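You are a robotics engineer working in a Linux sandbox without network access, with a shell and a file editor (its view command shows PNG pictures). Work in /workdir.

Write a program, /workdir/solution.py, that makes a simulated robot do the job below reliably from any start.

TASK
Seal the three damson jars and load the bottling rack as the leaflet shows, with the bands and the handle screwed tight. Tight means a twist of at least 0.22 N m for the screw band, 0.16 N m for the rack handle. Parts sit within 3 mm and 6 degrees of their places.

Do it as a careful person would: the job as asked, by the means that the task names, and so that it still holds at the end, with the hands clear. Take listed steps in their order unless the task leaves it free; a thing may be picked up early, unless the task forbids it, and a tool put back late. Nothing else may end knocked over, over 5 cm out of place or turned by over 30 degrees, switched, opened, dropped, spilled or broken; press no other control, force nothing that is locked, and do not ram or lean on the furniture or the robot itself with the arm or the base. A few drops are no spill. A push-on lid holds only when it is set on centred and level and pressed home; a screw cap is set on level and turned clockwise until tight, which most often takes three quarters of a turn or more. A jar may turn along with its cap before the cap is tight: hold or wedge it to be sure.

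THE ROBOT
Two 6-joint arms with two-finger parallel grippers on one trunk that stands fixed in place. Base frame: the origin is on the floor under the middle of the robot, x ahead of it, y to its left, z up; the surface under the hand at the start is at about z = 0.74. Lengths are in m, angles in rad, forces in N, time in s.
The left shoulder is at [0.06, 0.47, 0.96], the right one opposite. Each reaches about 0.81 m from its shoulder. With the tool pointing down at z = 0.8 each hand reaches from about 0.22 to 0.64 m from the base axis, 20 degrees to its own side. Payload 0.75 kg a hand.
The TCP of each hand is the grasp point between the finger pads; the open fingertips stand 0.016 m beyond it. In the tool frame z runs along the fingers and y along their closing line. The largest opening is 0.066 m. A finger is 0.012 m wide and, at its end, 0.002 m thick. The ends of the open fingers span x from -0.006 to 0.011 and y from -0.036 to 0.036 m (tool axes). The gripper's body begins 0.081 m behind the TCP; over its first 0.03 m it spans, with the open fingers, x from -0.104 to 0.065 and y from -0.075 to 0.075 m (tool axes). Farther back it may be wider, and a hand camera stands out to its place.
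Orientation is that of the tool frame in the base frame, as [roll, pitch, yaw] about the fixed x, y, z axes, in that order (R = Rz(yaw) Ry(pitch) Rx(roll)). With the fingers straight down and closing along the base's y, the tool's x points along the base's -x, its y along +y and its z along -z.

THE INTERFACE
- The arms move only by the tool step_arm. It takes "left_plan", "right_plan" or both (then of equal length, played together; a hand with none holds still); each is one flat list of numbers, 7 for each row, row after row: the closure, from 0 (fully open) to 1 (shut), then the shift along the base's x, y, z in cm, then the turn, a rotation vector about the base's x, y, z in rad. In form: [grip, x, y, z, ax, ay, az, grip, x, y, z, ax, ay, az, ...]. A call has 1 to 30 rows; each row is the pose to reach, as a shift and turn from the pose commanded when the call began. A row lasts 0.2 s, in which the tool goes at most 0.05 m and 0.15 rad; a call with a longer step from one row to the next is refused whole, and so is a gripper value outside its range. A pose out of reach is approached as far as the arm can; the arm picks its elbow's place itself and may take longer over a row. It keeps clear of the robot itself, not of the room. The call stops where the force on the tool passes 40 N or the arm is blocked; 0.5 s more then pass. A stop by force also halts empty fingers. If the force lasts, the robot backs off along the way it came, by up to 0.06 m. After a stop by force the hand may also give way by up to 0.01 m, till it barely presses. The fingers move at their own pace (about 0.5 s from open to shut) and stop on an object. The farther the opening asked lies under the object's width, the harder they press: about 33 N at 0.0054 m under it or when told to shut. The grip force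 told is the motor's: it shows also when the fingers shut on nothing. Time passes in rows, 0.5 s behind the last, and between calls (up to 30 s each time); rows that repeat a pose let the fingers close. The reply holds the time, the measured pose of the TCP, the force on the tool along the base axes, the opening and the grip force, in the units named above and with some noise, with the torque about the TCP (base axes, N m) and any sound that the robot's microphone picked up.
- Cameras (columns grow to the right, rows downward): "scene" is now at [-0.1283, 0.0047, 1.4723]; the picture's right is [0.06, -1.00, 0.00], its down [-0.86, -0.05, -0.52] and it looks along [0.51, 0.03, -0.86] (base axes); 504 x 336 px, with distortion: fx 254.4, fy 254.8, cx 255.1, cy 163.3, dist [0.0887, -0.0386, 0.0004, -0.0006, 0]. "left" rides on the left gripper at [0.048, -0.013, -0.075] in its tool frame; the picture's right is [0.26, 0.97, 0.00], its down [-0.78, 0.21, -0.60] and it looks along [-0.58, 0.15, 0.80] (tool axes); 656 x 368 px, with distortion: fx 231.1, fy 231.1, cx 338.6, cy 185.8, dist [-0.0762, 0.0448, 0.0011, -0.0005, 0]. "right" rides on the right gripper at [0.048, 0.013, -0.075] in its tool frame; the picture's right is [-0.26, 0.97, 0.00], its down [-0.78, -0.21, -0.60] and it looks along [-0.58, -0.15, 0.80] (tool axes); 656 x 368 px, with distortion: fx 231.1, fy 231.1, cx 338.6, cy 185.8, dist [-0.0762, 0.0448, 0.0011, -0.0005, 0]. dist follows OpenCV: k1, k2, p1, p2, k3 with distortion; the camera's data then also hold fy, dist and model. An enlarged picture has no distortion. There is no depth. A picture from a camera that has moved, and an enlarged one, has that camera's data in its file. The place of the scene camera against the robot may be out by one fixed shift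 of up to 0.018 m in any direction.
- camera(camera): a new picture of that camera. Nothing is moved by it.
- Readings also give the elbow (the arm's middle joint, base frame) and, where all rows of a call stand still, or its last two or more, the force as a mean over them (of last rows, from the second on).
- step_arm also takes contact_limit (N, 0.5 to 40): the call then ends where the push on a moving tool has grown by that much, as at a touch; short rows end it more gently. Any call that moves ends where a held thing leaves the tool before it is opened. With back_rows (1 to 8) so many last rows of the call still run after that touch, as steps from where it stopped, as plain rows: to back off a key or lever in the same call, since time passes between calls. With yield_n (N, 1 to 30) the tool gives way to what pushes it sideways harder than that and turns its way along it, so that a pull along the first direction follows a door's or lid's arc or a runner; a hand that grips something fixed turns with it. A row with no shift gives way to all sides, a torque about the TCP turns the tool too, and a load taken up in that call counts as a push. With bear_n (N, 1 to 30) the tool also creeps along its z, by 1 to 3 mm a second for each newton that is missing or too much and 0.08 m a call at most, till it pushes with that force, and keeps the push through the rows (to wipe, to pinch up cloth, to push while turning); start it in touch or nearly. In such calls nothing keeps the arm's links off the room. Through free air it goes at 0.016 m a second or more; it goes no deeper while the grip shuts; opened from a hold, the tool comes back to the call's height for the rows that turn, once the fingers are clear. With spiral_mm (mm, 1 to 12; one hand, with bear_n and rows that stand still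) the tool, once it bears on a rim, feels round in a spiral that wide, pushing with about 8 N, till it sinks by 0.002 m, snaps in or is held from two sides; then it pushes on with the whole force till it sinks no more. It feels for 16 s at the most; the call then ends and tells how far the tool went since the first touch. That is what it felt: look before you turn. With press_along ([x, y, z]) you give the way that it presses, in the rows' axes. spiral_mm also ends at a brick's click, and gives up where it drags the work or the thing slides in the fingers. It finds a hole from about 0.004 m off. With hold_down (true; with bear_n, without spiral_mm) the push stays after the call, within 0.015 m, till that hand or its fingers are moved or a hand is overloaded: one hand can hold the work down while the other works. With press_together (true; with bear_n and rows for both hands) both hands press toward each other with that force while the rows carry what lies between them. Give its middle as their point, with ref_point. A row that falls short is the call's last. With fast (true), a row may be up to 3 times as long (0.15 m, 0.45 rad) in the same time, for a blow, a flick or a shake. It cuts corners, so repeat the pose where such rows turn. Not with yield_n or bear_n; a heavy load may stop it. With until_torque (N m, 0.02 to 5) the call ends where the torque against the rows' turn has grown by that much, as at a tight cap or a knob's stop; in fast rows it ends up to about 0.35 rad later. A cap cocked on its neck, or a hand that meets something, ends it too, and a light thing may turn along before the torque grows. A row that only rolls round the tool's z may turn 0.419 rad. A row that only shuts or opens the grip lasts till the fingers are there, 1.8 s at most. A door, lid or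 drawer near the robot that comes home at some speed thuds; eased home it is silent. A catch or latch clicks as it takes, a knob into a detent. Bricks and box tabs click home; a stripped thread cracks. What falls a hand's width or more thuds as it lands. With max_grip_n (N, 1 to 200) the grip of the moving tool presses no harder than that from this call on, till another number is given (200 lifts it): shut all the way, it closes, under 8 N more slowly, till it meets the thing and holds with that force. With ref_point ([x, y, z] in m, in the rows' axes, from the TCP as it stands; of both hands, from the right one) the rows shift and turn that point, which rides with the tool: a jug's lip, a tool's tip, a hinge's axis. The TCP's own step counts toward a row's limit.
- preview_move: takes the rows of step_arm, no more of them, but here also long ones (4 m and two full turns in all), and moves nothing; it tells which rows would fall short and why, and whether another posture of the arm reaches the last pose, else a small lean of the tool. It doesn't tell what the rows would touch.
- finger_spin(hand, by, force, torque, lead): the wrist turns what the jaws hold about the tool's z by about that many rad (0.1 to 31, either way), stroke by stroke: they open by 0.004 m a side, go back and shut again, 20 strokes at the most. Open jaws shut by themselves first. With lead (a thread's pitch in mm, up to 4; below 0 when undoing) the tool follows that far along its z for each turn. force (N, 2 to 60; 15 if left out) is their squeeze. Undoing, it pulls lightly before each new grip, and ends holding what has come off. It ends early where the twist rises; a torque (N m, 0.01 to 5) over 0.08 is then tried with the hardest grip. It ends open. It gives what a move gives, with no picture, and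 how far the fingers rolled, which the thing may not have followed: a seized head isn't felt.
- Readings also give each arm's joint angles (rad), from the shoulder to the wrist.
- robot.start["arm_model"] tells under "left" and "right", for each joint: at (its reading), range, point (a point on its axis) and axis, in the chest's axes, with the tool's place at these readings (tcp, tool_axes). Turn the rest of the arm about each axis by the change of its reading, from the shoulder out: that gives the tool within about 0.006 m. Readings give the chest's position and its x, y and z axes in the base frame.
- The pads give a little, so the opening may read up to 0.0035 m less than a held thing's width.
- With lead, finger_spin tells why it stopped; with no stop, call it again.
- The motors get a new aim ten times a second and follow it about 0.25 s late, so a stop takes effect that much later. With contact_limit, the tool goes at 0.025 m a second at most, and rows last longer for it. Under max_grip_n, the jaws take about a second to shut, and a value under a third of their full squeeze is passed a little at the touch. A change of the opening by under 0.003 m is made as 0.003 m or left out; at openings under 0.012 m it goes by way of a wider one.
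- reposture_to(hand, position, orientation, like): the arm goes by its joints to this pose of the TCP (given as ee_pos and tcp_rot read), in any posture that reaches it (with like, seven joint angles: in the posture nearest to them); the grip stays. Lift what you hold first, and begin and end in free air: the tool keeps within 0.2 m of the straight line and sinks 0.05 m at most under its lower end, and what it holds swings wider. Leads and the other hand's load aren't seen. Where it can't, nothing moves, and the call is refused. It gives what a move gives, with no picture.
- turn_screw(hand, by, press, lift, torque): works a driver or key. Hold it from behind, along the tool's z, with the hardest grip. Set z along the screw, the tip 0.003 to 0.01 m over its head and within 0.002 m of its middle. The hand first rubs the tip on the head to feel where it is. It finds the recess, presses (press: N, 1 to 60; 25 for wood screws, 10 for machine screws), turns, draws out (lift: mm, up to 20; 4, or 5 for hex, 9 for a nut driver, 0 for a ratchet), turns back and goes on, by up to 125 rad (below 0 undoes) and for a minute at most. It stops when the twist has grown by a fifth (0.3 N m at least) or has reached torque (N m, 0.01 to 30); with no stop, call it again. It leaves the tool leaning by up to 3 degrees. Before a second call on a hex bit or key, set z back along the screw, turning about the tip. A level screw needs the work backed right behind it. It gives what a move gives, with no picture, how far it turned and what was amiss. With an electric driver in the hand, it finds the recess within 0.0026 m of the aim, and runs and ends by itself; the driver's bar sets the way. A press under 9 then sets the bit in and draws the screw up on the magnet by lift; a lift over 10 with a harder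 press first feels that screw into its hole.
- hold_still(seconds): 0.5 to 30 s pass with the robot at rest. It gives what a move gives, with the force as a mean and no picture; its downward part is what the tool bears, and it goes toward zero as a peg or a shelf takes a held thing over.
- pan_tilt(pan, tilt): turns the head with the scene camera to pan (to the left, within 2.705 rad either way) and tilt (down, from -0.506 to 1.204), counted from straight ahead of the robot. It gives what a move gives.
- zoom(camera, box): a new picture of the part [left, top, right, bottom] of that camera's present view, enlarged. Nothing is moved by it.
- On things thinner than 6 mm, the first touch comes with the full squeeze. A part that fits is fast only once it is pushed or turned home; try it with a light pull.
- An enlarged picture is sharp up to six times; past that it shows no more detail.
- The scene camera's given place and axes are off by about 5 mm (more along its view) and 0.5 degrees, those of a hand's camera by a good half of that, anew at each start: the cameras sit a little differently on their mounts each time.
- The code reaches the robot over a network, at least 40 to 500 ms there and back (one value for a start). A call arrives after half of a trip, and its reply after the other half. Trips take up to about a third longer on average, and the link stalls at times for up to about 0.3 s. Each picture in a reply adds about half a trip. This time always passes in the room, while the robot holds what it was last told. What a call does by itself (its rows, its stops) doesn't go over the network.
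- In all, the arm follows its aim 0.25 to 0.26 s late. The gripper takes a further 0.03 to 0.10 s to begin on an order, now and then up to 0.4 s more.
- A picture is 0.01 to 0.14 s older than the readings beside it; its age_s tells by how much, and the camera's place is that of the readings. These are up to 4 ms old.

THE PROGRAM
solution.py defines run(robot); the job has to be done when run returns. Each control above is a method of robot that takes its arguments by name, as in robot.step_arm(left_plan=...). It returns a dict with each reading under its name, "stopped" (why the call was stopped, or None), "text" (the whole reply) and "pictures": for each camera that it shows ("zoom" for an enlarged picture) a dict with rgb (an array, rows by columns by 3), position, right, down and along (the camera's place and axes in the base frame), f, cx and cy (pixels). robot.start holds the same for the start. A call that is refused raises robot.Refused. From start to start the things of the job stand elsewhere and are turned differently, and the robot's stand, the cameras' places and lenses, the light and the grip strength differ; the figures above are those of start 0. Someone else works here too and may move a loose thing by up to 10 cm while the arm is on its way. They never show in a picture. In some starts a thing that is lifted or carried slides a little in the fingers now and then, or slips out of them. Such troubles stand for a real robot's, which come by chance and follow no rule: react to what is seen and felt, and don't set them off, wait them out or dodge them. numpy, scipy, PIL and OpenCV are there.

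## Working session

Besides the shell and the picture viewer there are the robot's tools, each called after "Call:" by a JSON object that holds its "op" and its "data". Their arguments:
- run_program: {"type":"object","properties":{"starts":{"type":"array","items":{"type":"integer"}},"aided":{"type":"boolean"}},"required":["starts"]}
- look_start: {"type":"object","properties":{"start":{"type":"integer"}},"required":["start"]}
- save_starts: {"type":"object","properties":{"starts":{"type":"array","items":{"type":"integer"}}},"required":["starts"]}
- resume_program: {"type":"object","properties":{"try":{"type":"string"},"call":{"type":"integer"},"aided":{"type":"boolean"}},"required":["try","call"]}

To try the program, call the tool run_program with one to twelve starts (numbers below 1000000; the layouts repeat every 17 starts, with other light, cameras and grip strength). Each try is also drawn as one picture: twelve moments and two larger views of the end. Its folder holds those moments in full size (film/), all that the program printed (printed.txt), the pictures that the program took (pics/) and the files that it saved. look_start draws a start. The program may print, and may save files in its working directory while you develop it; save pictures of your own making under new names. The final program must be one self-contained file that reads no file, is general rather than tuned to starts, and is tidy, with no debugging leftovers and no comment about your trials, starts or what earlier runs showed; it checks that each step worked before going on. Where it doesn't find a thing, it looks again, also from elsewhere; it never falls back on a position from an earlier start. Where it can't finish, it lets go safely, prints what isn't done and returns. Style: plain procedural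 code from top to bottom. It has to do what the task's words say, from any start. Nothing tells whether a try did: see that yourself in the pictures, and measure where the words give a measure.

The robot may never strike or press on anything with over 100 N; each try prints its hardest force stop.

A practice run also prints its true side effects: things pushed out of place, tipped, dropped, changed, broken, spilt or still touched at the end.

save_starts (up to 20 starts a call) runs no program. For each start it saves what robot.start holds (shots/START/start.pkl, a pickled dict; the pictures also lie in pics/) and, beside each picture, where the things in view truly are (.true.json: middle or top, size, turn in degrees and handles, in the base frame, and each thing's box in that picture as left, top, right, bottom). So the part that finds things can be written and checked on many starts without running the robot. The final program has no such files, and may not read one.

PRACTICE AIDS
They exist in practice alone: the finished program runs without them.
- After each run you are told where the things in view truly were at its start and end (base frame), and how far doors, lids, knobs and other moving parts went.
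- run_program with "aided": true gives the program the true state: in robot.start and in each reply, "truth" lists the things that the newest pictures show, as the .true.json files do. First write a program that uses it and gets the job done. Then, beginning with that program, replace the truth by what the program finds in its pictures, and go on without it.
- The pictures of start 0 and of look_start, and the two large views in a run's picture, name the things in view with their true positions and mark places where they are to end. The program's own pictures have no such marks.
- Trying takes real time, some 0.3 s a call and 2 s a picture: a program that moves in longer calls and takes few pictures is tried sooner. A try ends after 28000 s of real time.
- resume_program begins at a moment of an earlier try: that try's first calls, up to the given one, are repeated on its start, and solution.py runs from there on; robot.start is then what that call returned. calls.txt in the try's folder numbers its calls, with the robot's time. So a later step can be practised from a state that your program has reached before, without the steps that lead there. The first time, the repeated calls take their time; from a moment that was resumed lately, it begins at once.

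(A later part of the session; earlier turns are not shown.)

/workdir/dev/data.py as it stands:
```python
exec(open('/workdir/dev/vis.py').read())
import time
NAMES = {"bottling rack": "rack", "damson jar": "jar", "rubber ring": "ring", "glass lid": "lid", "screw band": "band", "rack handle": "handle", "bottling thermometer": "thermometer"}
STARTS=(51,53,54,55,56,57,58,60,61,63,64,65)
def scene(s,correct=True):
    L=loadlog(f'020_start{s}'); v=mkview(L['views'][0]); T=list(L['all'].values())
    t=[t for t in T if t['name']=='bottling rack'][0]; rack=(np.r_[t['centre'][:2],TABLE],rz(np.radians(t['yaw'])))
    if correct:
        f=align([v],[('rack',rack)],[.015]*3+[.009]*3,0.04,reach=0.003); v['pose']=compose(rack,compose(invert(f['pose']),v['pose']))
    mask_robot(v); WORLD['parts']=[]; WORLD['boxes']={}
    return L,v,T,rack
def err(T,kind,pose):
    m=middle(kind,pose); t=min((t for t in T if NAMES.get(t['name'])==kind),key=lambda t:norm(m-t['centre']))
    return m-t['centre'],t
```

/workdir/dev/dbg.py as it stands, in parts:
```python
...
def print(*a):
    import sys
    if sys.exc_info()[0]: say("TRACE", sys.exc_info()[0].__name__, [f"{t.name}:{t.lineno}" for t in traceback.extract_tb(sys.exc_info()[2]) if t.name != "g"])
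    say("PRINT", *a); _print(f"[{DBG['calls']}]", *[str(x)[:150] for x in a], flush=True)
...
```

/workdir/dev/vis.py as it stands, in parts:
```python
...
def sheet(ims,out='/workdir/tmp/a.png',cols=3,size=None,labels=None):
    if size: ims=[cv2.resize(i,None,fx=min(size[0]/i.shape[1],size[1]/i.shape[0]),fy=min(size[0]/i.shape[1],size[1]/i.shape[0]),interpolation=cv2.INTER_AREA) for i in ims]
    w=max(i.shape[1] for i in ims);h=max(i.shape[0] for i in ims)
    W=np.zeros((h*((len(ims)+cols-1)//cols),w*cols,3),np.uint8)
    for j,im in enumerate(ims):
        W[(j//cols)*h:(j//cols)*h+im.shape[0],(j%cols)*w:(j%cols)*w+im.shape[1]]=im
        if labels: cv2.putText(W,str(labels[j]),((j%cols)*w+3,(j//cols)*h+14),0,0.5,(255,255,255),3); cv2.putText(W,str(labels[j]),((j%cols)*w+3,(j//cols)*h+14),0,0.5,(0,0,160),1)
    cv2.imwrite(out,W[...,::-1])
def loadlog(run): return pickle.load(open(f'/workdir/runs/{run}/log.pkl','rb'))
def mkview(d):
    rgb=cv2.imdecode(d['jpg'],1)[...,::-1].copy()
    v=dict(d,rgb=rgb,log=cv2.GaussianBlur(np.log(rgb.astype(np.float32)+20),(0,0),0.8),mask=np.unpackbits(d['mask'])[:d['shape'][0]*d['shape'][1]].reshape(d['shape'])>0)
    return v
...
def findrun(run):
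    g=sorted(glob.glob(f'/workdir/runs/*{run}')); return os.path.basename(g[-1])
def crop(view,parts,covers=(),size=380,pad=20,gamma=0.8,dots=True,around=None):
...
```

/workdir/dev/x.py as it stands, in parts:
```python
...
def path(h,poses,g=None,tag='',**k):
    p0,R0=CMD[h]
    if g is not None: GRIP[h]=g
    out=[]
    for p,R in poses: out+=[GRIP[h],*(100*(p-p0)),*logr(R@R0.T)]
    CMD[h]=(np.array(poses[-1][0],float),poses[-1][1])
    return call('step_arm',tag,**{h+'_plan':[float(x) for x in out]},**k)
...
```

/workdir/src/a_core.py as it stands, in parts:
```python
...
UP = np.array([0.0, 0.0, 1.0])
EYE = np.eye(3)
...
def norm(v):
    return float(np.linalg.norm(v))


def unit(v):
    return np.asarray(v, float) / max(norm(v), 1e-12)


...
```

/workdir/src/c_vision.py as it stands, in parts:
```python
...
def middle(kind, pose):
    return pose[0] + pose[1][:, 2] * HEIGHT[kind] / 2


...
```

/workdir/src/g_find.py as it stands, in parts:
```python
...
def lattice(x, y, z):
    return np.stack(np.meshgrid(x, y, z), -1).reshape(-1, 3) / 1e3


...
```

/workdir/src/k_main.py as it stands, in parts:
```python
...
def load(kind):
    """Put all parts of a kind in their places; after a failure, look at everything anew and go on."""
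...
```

View /workdir/tmp/a.png

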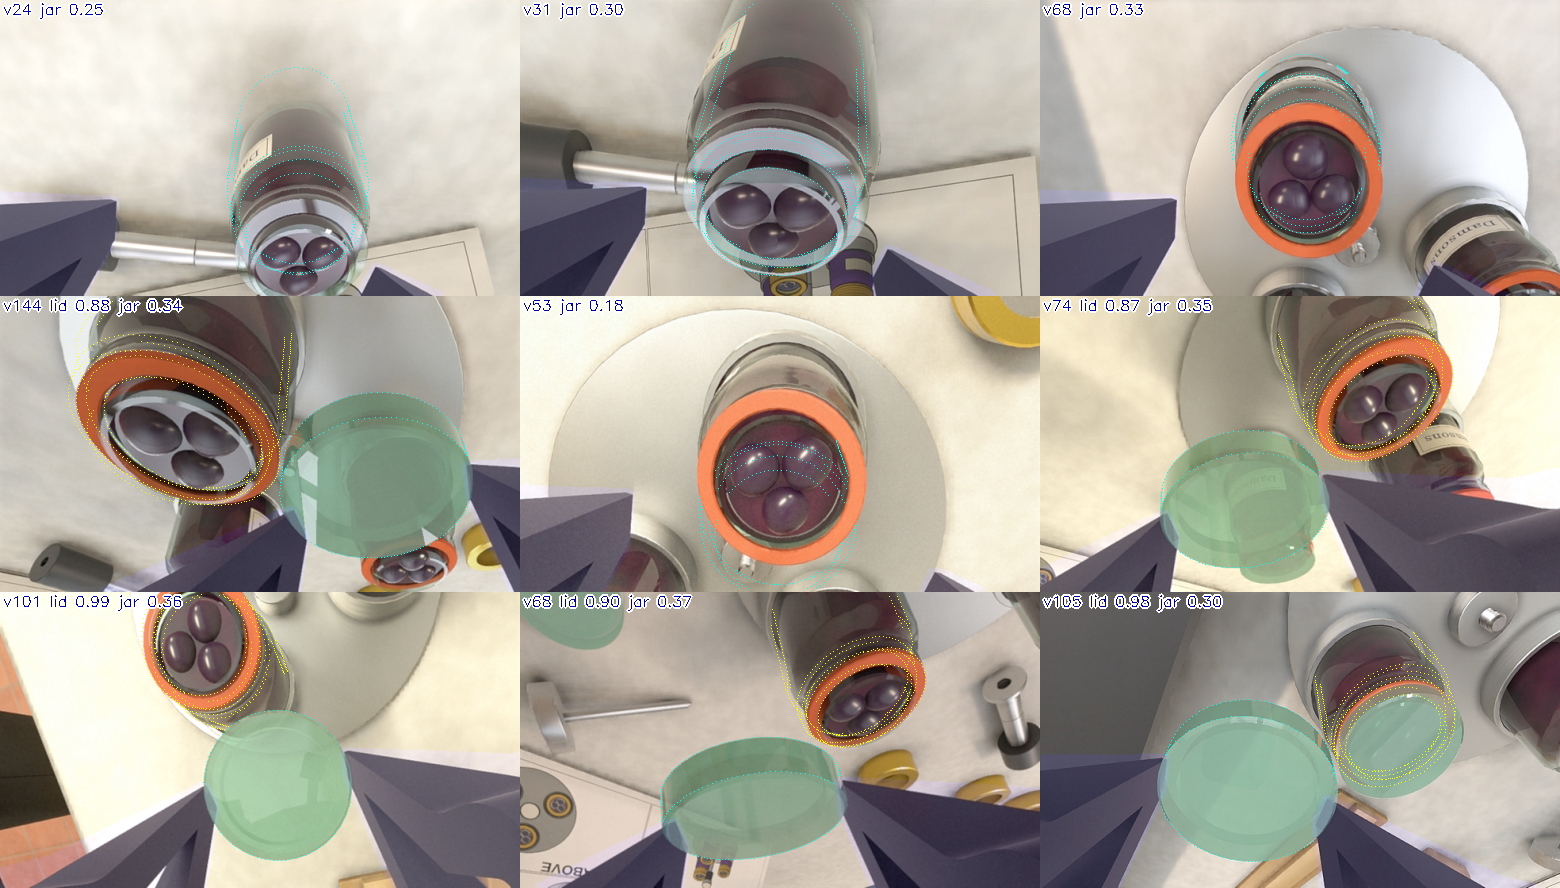

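```bash
cd /workdir && for s in 102 103 106 111 113 117 118; do echo "== $s"; grep -E "SITS|TRACE" runs/035_start$s/debug.txt | sed -e "s/RuntimeError //; s/'//g; s/load:[0-9]*, //" | cut -c1-150 | awk '{k=$0; sub(/^\[[0-9]+\]/,"",k); if (k!=last) print; last=k}' | grep -v "SITS True jar"| head -48; done
```

```text
== 102
[212] SITS True ring [-0.2  1.5  0.1] tilt 0.1 ring:[447, 36, 829] y-154 t0 jar:[448, 36, 790] y27 t0
[236] SITS True ring [ 0.6 -1.5  0.5] tilt 0.6 ring:[352, -27, 829] y-101 t0 jar:[352, -26, 790] y1 t0
[253] SITS True ring [-0.8  0.1  0.5] tilt 0.1 ring:[345, 87, 829] y-153 t0 jar:[345, 87, 790] y-70 t0
[273] SITS True lid [0.3 0.5 0.3] tilt 0.3 lid:[353, -25, 836] y-54 t0 jar:[352, -25, 790] y1 t0
[300] SITS True lid [-0.6  0.9  0.7] tilt 0.3 lid:[345, 89, 836] y173 t0 jar:[346, 89, 790] y-71 t0
[345] SITS True lid [0.3 0.5 0.3] tilt 0.2 lid:[448, 37, 836] y-67 t0 jar:[448, 37, 790] y27 t0
[372] SITS True band [ 2.  -1.  -1.2] tilt 0.9 band:[448, 36, 836] y170 t0 jar:[448, 36, 790] y26 t0
[542] TRACE [screw:2084, tighten:2055, grasp:1764, reach_round:1751, travel:798, drive:579]
[564] SITS True band [-0.4 -0.6 -7.9] tilt 0.2 band:[445, 37, 831] y-109 t0 jar:[445, 37, 790] y-155 t0
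[717] SITS True band [ 0.9 -1.9 -0.7] tilt 0.6 band:[351, -26, 836] y32 t0 jar:[350, -26, 790] y1 t0
[926] SITS True band [ 0.  -0.7 -0.7] tilt 0.7 band:[345, 92, 836] y-126 t0 jar:[345, 92, 790] y-71 t0
[1171] SITS True handle [1.2 0.3 0.3] tilt 0.4 handle:[379, 37, 831] y74 t0 
[1387] SITS True thermometer [-0.9  1.3 -1.3] tilt 1.4 thermometer:[376, 41, 859] y142 t0 
== 103
[108] TRACE [make_move:2131, put_in:1969, look_over:1885]
[233] SITS True ring [ 0.9 -1.6  1. ] tilt 0.1 ring:[511, -26, 829] y74 t0 jar:[511, -26, 790] y-112 t0
[254] SITS False ring [-0.7 -0.7  5.1] tilt 9.9 ring:[414, 37, 834] y-93 t10 jar:[415, 37, 790] y-148 t0
[258] TRACE [make_move:2131, put_in:1985, accept:1957, centre_ring:1948, reach_round:1754]
[278] SITS False ring [-0.9 -0.3  4.9] tilt 10.1 ring:[414, 37, 834] y-93 t10 jar:[415, 37, 790] y-148 t0
[281] TRACE [adopt:1998, accept:1957, centre_ring:1948, reach_round:1754]
[301] SITS False ring [-1.  -0.3  5.1] tilt 10.2 ring:[414, 37, 834] y-93 t10 jar:[415, 37, 790] y-148 t0
[313] SITS False ring [ 2.6 -3.6 -3.1] tilt 0.8 ring:[417, 36, 829] y-93 t0 jar:[416, 37, 790] y-147 t0
[328] SITS True ring [-0.9  1.3  1.3] tilt 0.4 ring:[416, 38, 829] y-94 t0 jar:[415, 38, 790] y-147 t0
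[353] SITS True ring [0.  0.1 0.4] tilt 0.1 ring:[408, -75, 829] y-110 t0 jar:[408, -75, 790] y110 t0
[383] SITS True lid [0.7 1.5 1.3] tilt 0.2 lid:[417, 39, 836] y-67 t0 jar:[416, 38, 790] y-148 t0
[405] SITS True lid [-0.4  0.6  0.7] tilt 0.3 lid:[408, -74, 836] y25 t0 jar:[408, -75, 790] y109 t0
[438] TRACE [make_move:2131, put_in:1974, look_over:1885]
[569] SITS True lid [0.4 0.1 0.7] tilt 0.4 lid:[511, -24, 836] y107 t0 jar:[511, -25, 790] y-112 t0
[595] SITS True band [ 1.9 -1.5  0. ] tilt 1.2 band:[511, -25, 836] y-43 t0 jar:[511, -25, 790] y-113 t0
[690] TRACE [screw:2081, run_down:2041, let_go:1839, glide:608, drive:579]
[712] SITS True band [ 1.1 -2.5 -6.2] tilt 1.0 band:[510, -27, 832] y152 t0 jar:[510, -27, 790] y149 t0
[756] TRACE [screw:2081, run_down:2032, grasp:1764, reach_round:1751, reachable:590]
[777] SITS True band [ 2.  -2.4 -6.3] tilt 1.0 band:[511, -27, 831] y-61 t0 jar:[511, -27, 790] y-40 t0
[944] SITS True band [ 0.8 -0.7  0.8] tilt 0.5 band:[416, 37, 836] y125 t0 jar:[416, 37, 790] y-148 t0
[1004] TRACE [screw:2084, tighten:2066, wrench:2063, glide:608, line_to:604, reachable:590]
[1026] SITS True band [ 0.2  0.8 -5.9] tilt 1.5 band:[414, 38, 831] y-147 t0 jar:[414, 38, 790] y45 t0
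[1080] TRACE [screw:2084, tighten:2066, wrench:2063, glide:608, line_to:604, reachable:590]
[1102] SITS True band [ 0.9  0.3 -5.7] tilt 1.5 band:[415, 38, 831] y-59 t0 jar:[415, 38, 790] y136 t0
[1165] TRACE [screw:2084, tighten:2066, wrench:2063, glide:608, line_to:604, reachable:590]
[1187] SITS True band [-1.4  0.5 -5.8] tilt 1.3 band:[413, 38, 831] y30 t0 jar:[413, 38, 790] y-135 t0
[1249] TRACE [screw:2084, tighten:2066, wrench:2063, glide:608, line_to:604, reachable:590]
[1270] SITS True band [-1.4  1.  -6. ] tilt 1.5 band:[413, 38, 831] y121 t0 jar:[413, 38, 790] y-44 t0
[1326] TRACE [screw:2084, tighten:2066, wrench:2063, glide:608, line_to:604, reachable:590]
[1486] TRACE [make_move:2131, put_in:1974, look_over:1885]
[1617] TRACE [run:2183, make_move:2131, put_in:1974, look_over:1885]
== 106
[192] SITS True ring [-2.4  0.8  0.9] tilt 0.3 ring:[373, 125, 829] y-73 t0 jar:[373, 125, 790] y166 t0
[215] SITS False ring [-1.2  2.   6.4] tilt 11.9 ring:[277, 67, 834] y-136 t12 jar:[276, 69, 790] y23 t0
[230] SITS False ring [-4.4 -2.4 -0.4] tilt 0.9 ring:[275, 69, 829] y-135 t0 jar:[276, 68, 790] y23 t0
[244] SITS True ring [ 2.3 -2.3 -0.5] tilt 0.5 ring:[275, 69, 829] y-136 t0 jar:[276, 68, 790] y22 t0
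[249] TRACE [make_move:2130, take:1785, grasp:1764, reach_round:1751, travel:798, drive:576, send:548]
[316] SITS False ring [-3.7 -3.3  5.9] tilt 15.7 ring:[271, 177, 835] y89 t16 jar:[276, 181, 790] y-33 t0
[331] SITS False ring [ 6.9 -3.8  0.3] tilt 0.7 ring:[275, 181, 829] y89 t0 jar:[275, 180, 790] y-33 t0
[344] SITS True ring [0.8 1.8 1.9] tilt 0.6 ring:[276, 181, 829] y89 t0 jar:[275, 181, 790] y-34 t0
[358] TRACE [make_move:2131, put_in:1974, look_over:1885]
[514] SITS True lid [-1.1  0.   0.1] tilt 0.2 lid:[375, 124, 836] y-140 t0 jar:[375, 125, 790] y166 t0
[681] SITS False lid [ 3.2 -2.9 -0.2] tilt 0.4 lid:[277, 68, 836] y-162 t0 jar:[277, 68, 790] y23 t0
[681] TRACE [make_move:2131, put_in:1986]
[714] TRACE [make_move:2131, put_in:1974, look_over:1885]
[764] SITS True lid [0.4 0.5 1.8] tilt 0.2 lid:[275, 180, 836] y-112 t0 jar:[275, 180, 790] y-35 t0
[764] TRACE [make_move:2128, next_move:1656, unblocking_move:1617]
[861] TRACE [run:2183, make_move:2128, next_move:1656, unblocking_move:1617]
== 111
[110] TRACE [make_move:2130, take:1791, lift:1779, drive:576, send:548]
[227] SITS True ring [-1.6  0.9  0.1] tilt 0.1 ring:[514, 21, 829] y-156 t0 jar:[514, 20, 790] y-15 t0
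[248] SITS True ring [-1.5  3.2  0.8] tilt 0.3 ring:[414, -34, 829] y13 t0 jar:[414, -35, 790] y-78 t0
[273] SITS False ring [-0.8 -0.6  5.6] tilt 10.6 ring:[416, 77, 834] y135 t10 jar:[417, 77, 790] y-55 t0
[278] TRACE [make_move:2131, put_in:1985, accept:1957, centre_ring:1948, reach_round:1754]
[298] SITS False ring [-0.1 -1.   6. ] tilt 10.3 ring:[416, 77, 834] y135 t10 jar:[417, 77, 790] y-55 t0
[311] SITS False ring [ 4.3  1.2 -2.5] tilt 0.3 ring:[417, 77, 829] y138 t0 jar:[417, 77, 790] y-56 t0
[323] SITS True ring [-0.6  0.4  1.9] tilt 0.6 ring:[416, 77, 829] y138 t0 jar:[416, 77, 790] y-56 t0
[329] TRACE [make_move:2130, take:1785, grasp:1764, reach_round:1754]
[369] SITS True lid [1.  0.6 0.3] tilt 0.8 lid:[515, 21, 836] y-8 t0 jar:[515, 21, 790] y-14 t0
[379] TRACE [make_move:2131, put_in:1974, look_over:1875, look_from:1722, travel:798, drive:576, send:548]
[411] TRACE [make_move:2131, put_in:1974, look_over:1885]
[655] TRACE [make_move:2130, take:1785, grasp:1764, reach_round:1759]
[682] TRACE [make_move:2130, take:1791, lift:1779, drive:576, send:548]
[739] SITS True lid [0.8 1.  1.4] tilt 0.2 lid:[417, -36, 836] y-57 t0 jar:[416, -36, 790] y-79 t0
[752] TRACE [run:2183, make_move:2131, put_in:1974, look_over:1885]
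== 113
[113] TRACE [make_move:2130, take:1785, grasp:1764, reach_round:1754]
[343] SITS True ring [-0.1  0.2  0.4] tilt 0.3 ring:[453, 110, 829] y-156 t0 jar:[453, 110, 790] y-139 t0
[373] SITS True ring [-2.8  2.1  0.9] tilt 0.6 ring:[349, 58, 829] y-126 t0 jar:[350, 59, 790] y20 t0
[404] SITS False ring [-0.5  0.1  3.9] tilt 8.8 ring:[357, 171, 834] y-172 t9 jar:[358, 171, 790] y-161 t0
[407] TRACE [make_move:2131, put_in:1985, accept:1957, centre_ring:1948, reach_round:1754]
[445] SITS False ring [1.  0.9 5.2] tilt 9.1 ring:[357, 171, 834] y-172 t9 jar:[358, 171, 790] y-161 t0
[448] TRACE [adopt:1998, accept:1957, centre_ring:1948, reach_round:1754]
[486] SITS False ring [0.5 1.4 4.2] tilt 44.1 ring:[357, 171, 834] y-172 t9 jar:[358, 171, 790] y-161 t0
[491] TRACE [adopt:1998, accept:1957, centre_ring:1948, reach_round:1754]
[529] SITS False ring [ 8.4 -1.2 -1.9] tilt 8.9 ring:[357, 171, 834] y-172 t9 jar:[358, 171, 790] y-161 t0
[532] TRACE [adopt:1998, accept:1957, centre_ring:1948, reach_round:1754]
[570] SITS False ring [ 8.4 -1.1 -1.9] tilt 8.6 ring:[357, 171, 834] y-172 t9 jar:[358, 171, 790] y-161 t0
[573] TRACE [adopt:1998, accept:1957, centre_ring:1948, reach_round:1754]
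[611] SITS False ring [ 9.8 -2.7 -3.7] tilt 2.8 ring:[357, 171, 834] y-172 t9 jar:[358, 171, 790] y-161 t0
[614] TRACE [adopt:1998, accept:1957, centre_ring:1948, reach_round:1754]
[652] SITS False ring [ 8.4 -1.1 -2.1] tilt 8.6 ring:[357, 171, 834] y-172 t9 jar:[358, 171, 790] y-161 t0
[668] SITS False ring [ 3.3 -8.8 -5.6] tilt 0.9 ring:[356, 171, 829] y-171 t0 jar:[356, 171, 790] y-160 t0
[681] SITS False ring [ 4.1  1.4 -2.4] tilt 0.5 ring:[356, 170, 829] y-171 t0 jar:[357, 170, 790] y-160 t0
[693] SITS True ring [-0.7  1.   1.5] tilt 0.3 ring:[356, 171, 829] y-171 t0 jar:[356, 171, 790] y-160 t0
[714] SITS True lid [ 0.8 -1.   0.4] tilt 0.3 lid:[454, 109, 836] y39 t0 jar:[453, 109, 790] y-139 t0
[728] TRACE [make_move:2131, put_in:1974, look_over:1885]
[753] TRACE [survey:1371, sweep:1308, travel:798, drive:576, send:548]
[939] TRACE [make_move:2131, put_in:1974, look_over:1885]
[1029] SITS True lid [-0.6  0.2  2. ] tilt 0.9 lid:[356, 170, 836] y-32 t0 jar:[357, 170, 790] y-160 t0
[1029] TRACE [make_move:2128, next_move:1646]
[1072] TRACE [make_move:2131, put_in:1974, look_over:1885]
[1195] SITS True lid [ 0.3 -1.   0.5] tilt 0.2 lid:[353, 56, 836] y41 t0 jar:[352, 57, 790] y20 t0
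[1253] SITS True band [ 0.5 -0.1  0.7] tilt 0.7 band:[454, 109, 836] y-122 t0 jar:[454, 109, 790] y-140 t0
[1372] SITS True band [ 0.4  0.3 -1.3] tilt 0.5 band:[350, 58, 836] y102 t0 jar:[350, 58, 790] y19 t0
[1464] SITS True band [ 0.5  0.1 -0.7] tilt 1.6 band:[356, 171, 836] y169 t0 jar:[356, 171, 790] y-161 t0
[1546] TRACE [make_move:2130, take:1785, grasp:1764, reach_round:1759]
[1775] SITS True handle [-0.2 -0.1 -0.5] tilt 0.3 handle:[385, 114, 831] y-34 t0 
[1922] SITS True thermometer [-0.6  2.  -0.7] tilt 1.2 thermometer:[378, 119, 859] y72 t0 
== 117
[186] SITS True ring [-1.3  2.3  1.5] tilt 0.1 ring:[388, 71, 829] y22 t0 jar:[387, 71, 790] y-66 t0
[205] SITS False ring [-1.3  1.7  4.6] tilt 9.5 ring:[274, 72, 833] y-148 t9 jar:[274, 72, 790] y155 t0
[220] SITS True ring [ 0.1  0.2 -2.5] tilt 0.3 ring:[274, 72, 829] y-148 t0 jar:[274, 71, 790] y155 t0
[262] SITS True ring [ 0.3 -0.5 -0.1] tilt 0.1 ring:[332, 168, 829] y7 t0 jar:[332, 168, 790] y-93 t0
[285] SITS True lid [1.1 2.6 1.1] tilt 0.5 lid:[390, 72, 836] y121 t0 jar:[389, 71, 790] y-66 t0
[298] TRACE [make_move:2131, put_in:1974, look_over:1885]
[348] TRACE [make_move:2131, put_in:1978, lower:1907, glide:608, drive:576, send:548]
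[405] SITS True lid [ 1.6 -1.  -2.9] tilt 0.5 lid:[276, 71, 836] y-105 t0 jar:[275, 71, 790] y159 t0
[428] SITS True lid [0.6 0.3 1. ] tilt 0.4 lid:[333, 168, 836] y63 t0 jar:[332, 168, 790] y-93 t0
[566] TRACE [make_move:2131, put_in:1983]
[642] SITS True band [-0.2 -0.8 -1.1] tilt 0.6 band:[390, 70, 836] y-177 t0 jar:[390, 70, 790] y-67 t0
[746] SITS False band [ 1.1 -1.6  2.5] tilt 21.5 band:[269, 76, 843] y49 t20 jar:[272, 73, 790] y157 t0
[746] TRACE [make_move:2131, put_in:1986]
[777] TRACE [make_move:2130, take:1785, grasp:1764, reach_round:1759]
[807] TRACE [make_move:2131, put_in:1974, look_over:1877, check_grip:1812]
[916] TRACE [empty_hands:2118, put_down:1847, check_grip:1812]
[976] TRACE [run:2183, empty_hands:2118, put_down:1847, check_grip:1812]
[979] TRACE [finish_safely:2167, empty_hands:2118, put_down:1847, check_grip:1812]
== 118
[200] SITS True ring [-0.4  0.5  0.3] tilt 0.1 ring:[418, 90, 829] y30 t0 jar:[417, 90, 790] y48 t0
[223] SITS True ring [0.2 1.  0.7] tilt 0.5 ring:[318, 33, 829] y-86 t0 jar:[317, 32, 790] y-6 t0
[254] SITS True ring [ 0.4  0.3 -0.3] tilt 0.1 ring:[317, 146, 829] y50 t0 jar:[316, 146, 790] y-94 t0
[289] SITS True lid [-0.2  0.6 -0.4] tilt 0.4 lid:[418, 90, 836] y127 t0 jar:[418, 90, 790] y47 t0
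[317] SITS True lid [0.7 1.9 0.9] tilt 0.1 lid:[319, 34, 836] y-124 t0 jar:[318, 34, 790] y-7 t0
[342] SITS True lid [-0.7 -0.1 -0.6] tilt 0.4 lid:[316, 146, 836] y-148 t0 jar:[316, 146, 790] y-93 t0
[364] SITS True band [ 0.8 -0.5 -3.8] tilt 0.9 band:[417, 90, 836] y-116 t0 jar:[417, 90, 790] y47 t0
[479] SITS True band [ 0.6 -1.4 -1.3] tilt 0.6 band:[318, 33, 836] y-60 t0 jar:[318, 33, 790] y-5 t0
[538] TRACE [screw:2084, tighten:2066, wrench:2063, glide:608, line_to:604, reachable:590]
[635] SITS True band [-1.1 -0.3 -2.7] tilt 1.1 band:[317, 146, 836] y81 t0 jar:[317, 146, 790] y-91 t0
[705] TRACE [make_move:2128, next_move:1656, unblocking_move:1617]
[819] TRACE [run:2183, make_move:2128, next_move:1656, unblocking_move:1617]
```

```bash
cd /workdir && python3 - <<'EOF'
exec(open('/workdir/dev/vis.py').read())
L=loadlog(findrun('035_start113'))
for i in (31,144):
    d=L['views'][i]; print(d['shape'],d['fx'],d['cx'],d['cy'],d['dist'])
    for t in d['truth'][:40]:
        if 'jar' in t['name'] or 'ring' in t['name']: print(t)
EOF
ls tmp/*.py | tr '\n' ' '; head -30 tmp/v4.py; ls runs; du -sh runs; df -h . | tail -1
```

```text
(373, 656) 456.9 317.4 382.4 None
{'name': 'damson jar', 'centre': [0.601, 0.181, 0.786], 'size': [0.06, 0.06, 0.092], 'yaw': -32.0, 'tilt': 0, 'foot_top_z': [0.74, 0.832]}
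{'name': 'rubber ring', 'centre': [0.451, -0.088, 0.759], 'size': [0.052, 0.052, 0.003], 'yaw': -93.0, 'tilt': 0, 'foot_top_z': [0.758, 0.761]}
{'name': 'damson jar', 'centre': [0.451, 0.433, 0.786], 'size': [0.06, 0.06, 0.092], 'yaw': 66.0, 'tilt': 0, 'foot_top_z': [0.74, 0.832]}
{'name': 'rubber ring', 'centre': [0.447, -0.173, 0.759], 'size': [0.052, 0.052, 0.003], 'yaw': -93.0, 'tilt': 0, 'foot_top_z': [0.758, 0.761]}
{'name': 'damson jar', 'centre': [0.286, 0.551, 0.786], 'size': [0.06, 0.06, 0.092], 'yaw': -101.0, 'tilt': 0, 'foot_top_z': [0.74, 0.832]}
{'name': 'rubber ring', 'centre': [0.442, -0.258, 0.759], 'size': [0.052, 0.052, 0.003], 'yaw': -93.0, 'tilt': 0, 'foot_top_z': [0.758, 0.761]}
(373, 656) 413.8 486.1 345.2 None
{'name': 'damson jar', 'centre': [0.453, 0.109, 0.79], 'size': [0.06, 0.06, 0.092], 'yaw': -139.0, 'tilt': 0, 'foot_top_z': [0.744, 0.836]}
{'name': 'rubber ring', 'centre': [0.356, 0.171, 0.829], 'size': [0.052, 0.052, 0.003], 'yaw': -171.0, 'tilt': 0, 'foot_top_z': [0.828, 0.831]}
{'name': 'damson jar', 'centre': [0.35, 0.059, 0.79], 'size': [0.06, 0.06, 0.092], 'yaw': 20.0, 'tilt': 0, 'foot_top_z': [0.744, 0.836]}
{'name': 'rubber ring', 'centre': [0.349, 0.058, 0.829], 'size': [0.052, 0.052, 0.003], 'yaw': -126.0, 'tilt': 0, 'foot_top_z': [0.828, 0.831]}
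{'name': 'damson jar', 'centre': [0.356, 0.171, 0.79], 'size': [0.06, 0.06, 0.092], 'yaw': -160.0, 'tilt': 0, 'foot_top_z': [0.744, 0.836]}
{'name': 'rubber ring', 'centre': [0.453, 0.109, 0.829], 'size': [0.052, 0.052, 0.003], 'yaw': -157.0, 'tilt': 0, 'foot_top_z': [0.828, 0.831]}
{'name': 'ring rest', 'centre': [0.447, -0.173, 0.749], 'size': [0.25, 0.06, 0.018], 'yaw': -93.0, 'tilt': 0, 'foot_top_z': [0.74, 0.758]}
tmp/an1.py tmp/an10.py tmp/an2.py tmp/an3.py tmp/an4.py tmp/an5.py tmp/an6.py tmp/an7.py tmp/an8.py tmp/an9.py tmp/c1.py tmp/c2.py tmp/c3.py tmp/c4.py tmp/d1.py tmp/d2.py tmp/d3.py tmp/d4.py tmp/d5.py tmp/d6.py tmp/d7.py tmp/dims.py tmp/dump.py tmp/ed.py tmp/f1.py tmp/f2.py tmp/f3.py tmp/fits.py tmp/g1.py tmp/j1.py tmp/j2.py tmp/j3.py tmp/j4.py tmp/j5.py tmp/jar.py tmp/mont.py tmp/q1.py tmp/q2.py tmp/q3.py tmp/rackfit.py tmp/s1.py tmp/s2.py tmp/top.py tmp/tr.py tmp/v1.py tmp/v2.py tmp/v3.py tmp/v4.py tmp/v5.py tmp/v6.py tmp/w1.py tmp/w2.py tmp/w3.py tmp/w4.py tmp/z1.py tmp/z2.py tmp/z3.py tmp/z4.py tmp/z5.py exec(open('/workdir/dev/data.py').read())
ims=[]
def add(v,pose):
    ims.append(crop(v,[('jar',pose)],size=390,dots=False,gamma=.6)); ims.append(crop(v,[('jar',pose)],size=390,gamma=.6))
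    for dx in (-12,-8,-4,0,4,8):
        f=align([v],[('jar',shifted(pose,np.array([dx/1e3,0,0])))],[.01,.01,.0003,.002,.002,.1],0,(),.0015); print(dx,round(f['good'],2),((f['pose'][0]-pose[0])*1e3).round(1)[:2],end=' | ')
    print()
L=loadlog('023_start95'); useworld(L); v=mkview(L['views'][16]); v['mask'][:]=False
add(v,(np.array([.5302,.1718,TABLE]),EYE))
for s in (54,55,65):
    L,v,T,rack=scene(s); t=max((t for t in T if t['name']=='damson jar'),key=lambda t:t['centre'][0]); add(v,(np.r_[t['centre'][:2],TABLE],EYE))
sheet(ims,cols=4)
002_start3
003_start3
005_start0
005_start1
005_start2
005_start3
005_start4
005_start5
005_start6
005_start7
005_start8
006_start0
006_start25
007_start20
008_start42
009_start35
009_start37
010_start35
010_start42
011_start35
011_start42
012_start35
013_start35
014_start35
014_start42
015_start42
016_start42
017_start42
018_start42
019_start42
020_start51
020_start53
020_start54
020_start55
020_start56
020_start57
020_start58
020_start60
020_start61
020_start63
020_start64
020_start65
021_start69
021_start76
021_start79
021_start83
021_start84
022_start84
023_start95
024_start85
024_start92
024_start95
025_start95
026_start95
027_start95
028_start95
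029_start85
029_start92
029_start95
030_start85
031_start85
032_start85
033_start85
034_start85
035_start102
035_start103
035_start106
035_start110
035_start111
035_start113
035_start117
035_start118
2.1G	runs
/dev/vda        252G  3.6G   78G   5% /
```

```bash
cd /workdir && sed -n '/^def nearest_edges/,/^def edge_match/p' src/c_vision.py; grep -n "fit v.* jar good" runs/035_start102/debug.txt | cut -c1-140 | head -30
```

```text
def nearest_edges(view, tint, p, n, reach):
    """For each pixel, the offset along its normal to the best edge within about reach pixels, and that edge's weight."""
    step = max(0.5, reach / 6)
    s = np.arange(-np.ceil(2 * reach / step) - 2, np.ceil(2 * reach / step) + 2.5) * step
    line = p[:, None] + s[:, None] * n[:, None]
    side = (n[:, ::-1] * [1, -1])[:, None]
    profile = sum(sample(view["log"], line + k * side) for k in (-1.2, 0, 1.2)) / 3
    rise = (profile[:, 2:] - profile[:, :-2]) / min(2 * step, 2.5)
    g = np.linalg.norm(rise, axis=2) if tint is None else np.maximum(-rise @ tint, 0) * 1.5
    peaks = (g[:, 1:-1] > g[:, :-2]) & (g[:, 1:-1] >= g[:, 2:])
    score = np.sqrt(np.minimum(g[:, 1:-1], 0.3)) * peaks * np.exp(-0.5 * (s[2:-2] / reach) ** 2)
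    i, rows = score.argmax(1) + 1, np.arange(len(g))
    a, b, c = g[rows, i - 1], g[rows, i], g[rows, i + 1]
    real = score.max(1) > 0
    offset = s[i + 1] + step * 0.5 * (a - c) / np.minimum(a - 2 * b + c, -1e-9) * real
    return offset, np.clip((b - 0.012) / 0.05, 0, 1) * real


def edge_field(view, tint, blur):
    """Two images that tell each pixel's edge direction, weighted by how distinct the edge is."""
    key = (None if tint is None else tuple(tint), round(blur, 1))
    if key not in view:
        image = view["log"] if tint is None else (view["log"] @ tint.astype(np.float32))[..., None]
        gy, gx = np.gradient(image, axis=(0, 1))
        xx, yy, xy = (gx * gx).sum(2), (gy * gy).sum(2), (gx * gy).sum(2)
        if tint is None:
            shading = sum(np.square(cv2.GaussianBlur(g, (0, 0), 3)).sum(2) for g in (gx, gy))
            field = np.dstack([xx - yy, 2 * xy]) / (xx + yy + 3 * shading + 0.04 ** 2)[..., None]
        else:
            field = -np.dstack([gx, gy]) / np.sqrt(xx + yy + 0.08 ** 2)[..., None]
        field[view["mask"]] = 0
        field[[0, -1]] = field[:, [0, -1]] = 0
        view[key] = cv2.GaussianBlur(field.astype(np.float32), (0, 0), blur)
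    return view[key]


def edge_match(view, tint, pixels, n, blur):
17:[101]   fit v21 jar good 0.56 n 569 motion [ 5.1  1.3  0.5  2.7 -1.4 -0. ] at [461.6 206.  786.5]
18:[103]   fit v22 jar good 0.50 n 618 motion [ 0.1  0.2  0.3 -0.  -0.7 -0. ] at [461.7 206.2 786.8]
20:[110]   fit v23 jar good 0.58 n 465 motion [ 0.2  0.2  0.2 -2.3  1.9  0.1] at [404.1  -3.8 903. ]
22:[112]   fit v24 jar good 0.56 n 466 motion [-0.1  0.  -0.   0.4  2.6  0. ] at [406.7  -0.8 828.5]
28:[125]   fit v25 jar good 0.55 n 552 motion [ 0.7 -1.6  0.2  0.1  1.7  0. ] at [445.5  35.  790.8]
32:[130]   fit v26 jar good 0.51 n 632 motion [ 4.7 -0.7  0.3  0.8  4.5  0. ] at [546.9 -91.3 786.3]
33:[132]   fit v27 jar good 0.51 n 677 motion [ 0.2  0.6 -0.2 10.  -4.8 -0. ] at [547.1 -90.7 786.1]
35:[143]   fit v28 jar good 0.52 n 513 motion [ -0.4  -0.9  -0.3 -10.7   0.2   0. ] at [287.3 -47.1 894.6]
37:[145]   fit v29 jar good 0.55 n 514 motion [-0.  -0.1  0.  -0.6  1.1 -0. ] at [285.5 -25.5 830.1]
43:[153]   fit v30 jar good 0.47 n 632 motion [ 1.1  0.8  0.5 -1.3 -0.8  0. ] at [349.4 -25.7 791.4]
47:[157]   fit v31 jar good 0.58 n 560 motion [-0.3 -1.   1.1  4.4  7.3  0. ] at [298.4 225.  787. ]
48:[159]   fit v32 jar good 0.54 n 667 motion [0.4 0.  0.3 0.8 4.4 0. ] at [298.8 225.  787.3]
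50:[166]   fit v33 jar good 0.55 n 418 motion [ 0.7 -0.  -0.4 -4.1 -7.7 -0.1] at [322.9  27.9 895. ]
52:[168]   fit v34 jar good 0.54 n 429 motion [-0.1  0.  -0.2  1.4  5.6  0. ] at [383.6 131.2 830.6]
58:[182]   fit v35 jar good 0.44 n 607 motion [ 0.9 -1.6  0.6 -2.6 -4.   0. ] at [344.1  86.6 790.8]
67:[195]   fit v38 jar good 0.55 n 478 motion [-1.2 -0.2 -0.7  0.5  3.1  0.2] at [445.   34.5 790.1]
79:[226]   fit v42 jar good 0.53 n 446 motion [-0.6 -0.4  0.1 -6.9 -5.1  0.4] at [350.  -25.7 791.3]
90:[247]   fit v46 jar good 0.62 n 481 motion [-0.3 -0.  -0.3  2.1 -0.2  0.2] at [343.8  86.6 790.5]
101:[265]   fit v50 jar good 0.40 n 499 motion [ 0.7  0.1 -0.8 -0.  -2.7 -1.8] at [350.7 -25.6 790.5]
115:[285]   fit v54 jar good 0.46 n 454 motion [-0.5  0.6 -0.4  4.4  5.   1.9] at [343.3  87.2 790.1]
135:[330]   fit v62 jar good 0.45 n 485 motion [-0.   1.4  0.2  0.2 -0.5 -2. ] at [445.   35.9 790.2]
149:[359]   fit v66 jar good 0.46 n 311 motion [ 0.3  1.3  0.6 -0.5  1.9  1.9] at [445.3  37.2 790.8]
350:[666]   fit v91 jar good 0.55 n 243 motion [-1.2  0.5 -0.4 -1.7 -4.   6.4] at [349.5 -25.1 790.1]
357:[685]   fit v92 jar good 0.57 n 252 motion [ 0.1 -0.3 -0.  -3.3 -1.4  3.3] at [349.6 -25.4 790.1]
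365:[706]   fit v93 jar good 0.59 n 233 motion [-0.1 -0.3 -0.4 -2.6 -1.3  3.4] at [349.6 -25.7 789.7]
516:[915]   fit v111 jar good 0.53 n 211 motion [ 0.7  5.4 -0.4 -2.7  0.8 -2.9] at [344.   92.6 789.7]
```

```bash
cd /workdir && cat > tmp/k1.py <<'EOF'
# collect bare jar views
exec(open('/workdir/dev/vis.py').read())
out=[]
for run in sorted(os.listdir('runs')):
    if run[:3] not in ('029','035') or not os.path.exists(f'runs/{run}/log.pkl'): continue
    L=loadlog(run)
    if 'd' not in L['world']: continue
    for d in L['views']:
        if 'hand' not in d or not d.get('truth'): continue
        for f in d['fits']:
            if [k for k,_ in f['parts']]==['jar'] and 'spread' in f:
                c=middle('jar',f['parts'][0][1]); T=[t for t in d['truth'] if t['name']=='damson jar']
                if not T: continue
                t=min(T,key=lambda t:norm(t['centre']-c))
                ringed=any(u['name']=='rubber ring' and norm(np.subtract(u['centre'],t['centre']))<0.06 for u in d['truth'])
                rings=[u for u in d['truth'] if u['name']=='rubber ring' and norm(np.subtract(u['centre'],t['centre']))<0.06]
                on=any(norm(np.subtract(u['centre'],t['centre'])[:2])<0.008 and u['centre'][2]<0.84 for u in rings)
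                out.append(dict(run=run,view={k:v for k,v in d.items() if k!='fits'},f=f,t=t,d=L['world']['d'],held=f['search']==0,ringed=on))
pickle.dump(out,open('tmp/jars.pkl','wb')); print(len(out),sum(o['held'] for o in out),sum(o['ringed'] for o in out))
EOF
python3 tmp/k1.py; cat > tmp/k2.py <<'EOF'
exec(open('/workdir/dev/vis.py').read())
J=[o for o in pickle.load(open('tmp/jars.pkl','rb')) if not o['held'] and not o['ringed']]
for o in J:
    o['top']=np.array(o['t']['centre'])+o['d']+0.04*UP; e=o['view']['pose'][0]-o['top']; o['el']=np.degrees(np.arcsin(unit(e)[2])); o['dist']=norm(e)
J.sort(key=lambda o:o['el']); print([int(o['el']) for o in J])
ims=[];lab=[]
for o in [J[int(i)] for i in np.linspace(0,len(J)-1,15)]:
    v=mkview(o['view']); pose=(o['top']-0.086*UP,EYE)
    ims.append(crop(v,[('jar',pose)],size=315,dots=False,gamma=.6,around=o['top']+lattice([-28,28],[-28,28],[-20,8]),pad=0)); lab.append(f"{o['run'][9:]} v{v['id']} el{o['el']:.0f} g{o['f']['fit']['good']:.2f}")
sheet(ims,cols=5,labels=lab)
EOF
python3 tmp/k2.py
```

```text
231 68 34
[22, 28, 32, 33, 35, 36, 36, 41, 42, 42, 43, 43, 43, 43, 44, 44, 45, 45, 45, 45, 45, 45, 46, 46, 46, 46, 48, 49, 49, 50, 51, 51, 51, 51, 51, 51, 52, 52, 52, 52, 53, 53, 53, 54, 54, 54, 54, 55, 55, 55, 55, 55, 55, 56, 56, 56, 56, 57, 57, 58, 58, 58, 58, 58, 58, 58, 58, 59, 61, 62, 62, 62, 62, 62, 63, 63, 63, 63, 63, 63, 63, 64, 64, 64, 65, 65, 65, 66, 66, 66, 66, 66, 66, 66, 66, 66, 67, 67, 67, 67, 68, 68, 68, 68, 68, 68, 68, 69, 69, 69, 70, 70, 70, 70, 71, 71, 71, 71, 71, 71, 72, 72, 72, 72, 72, 72, 80, 82, 84]
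```

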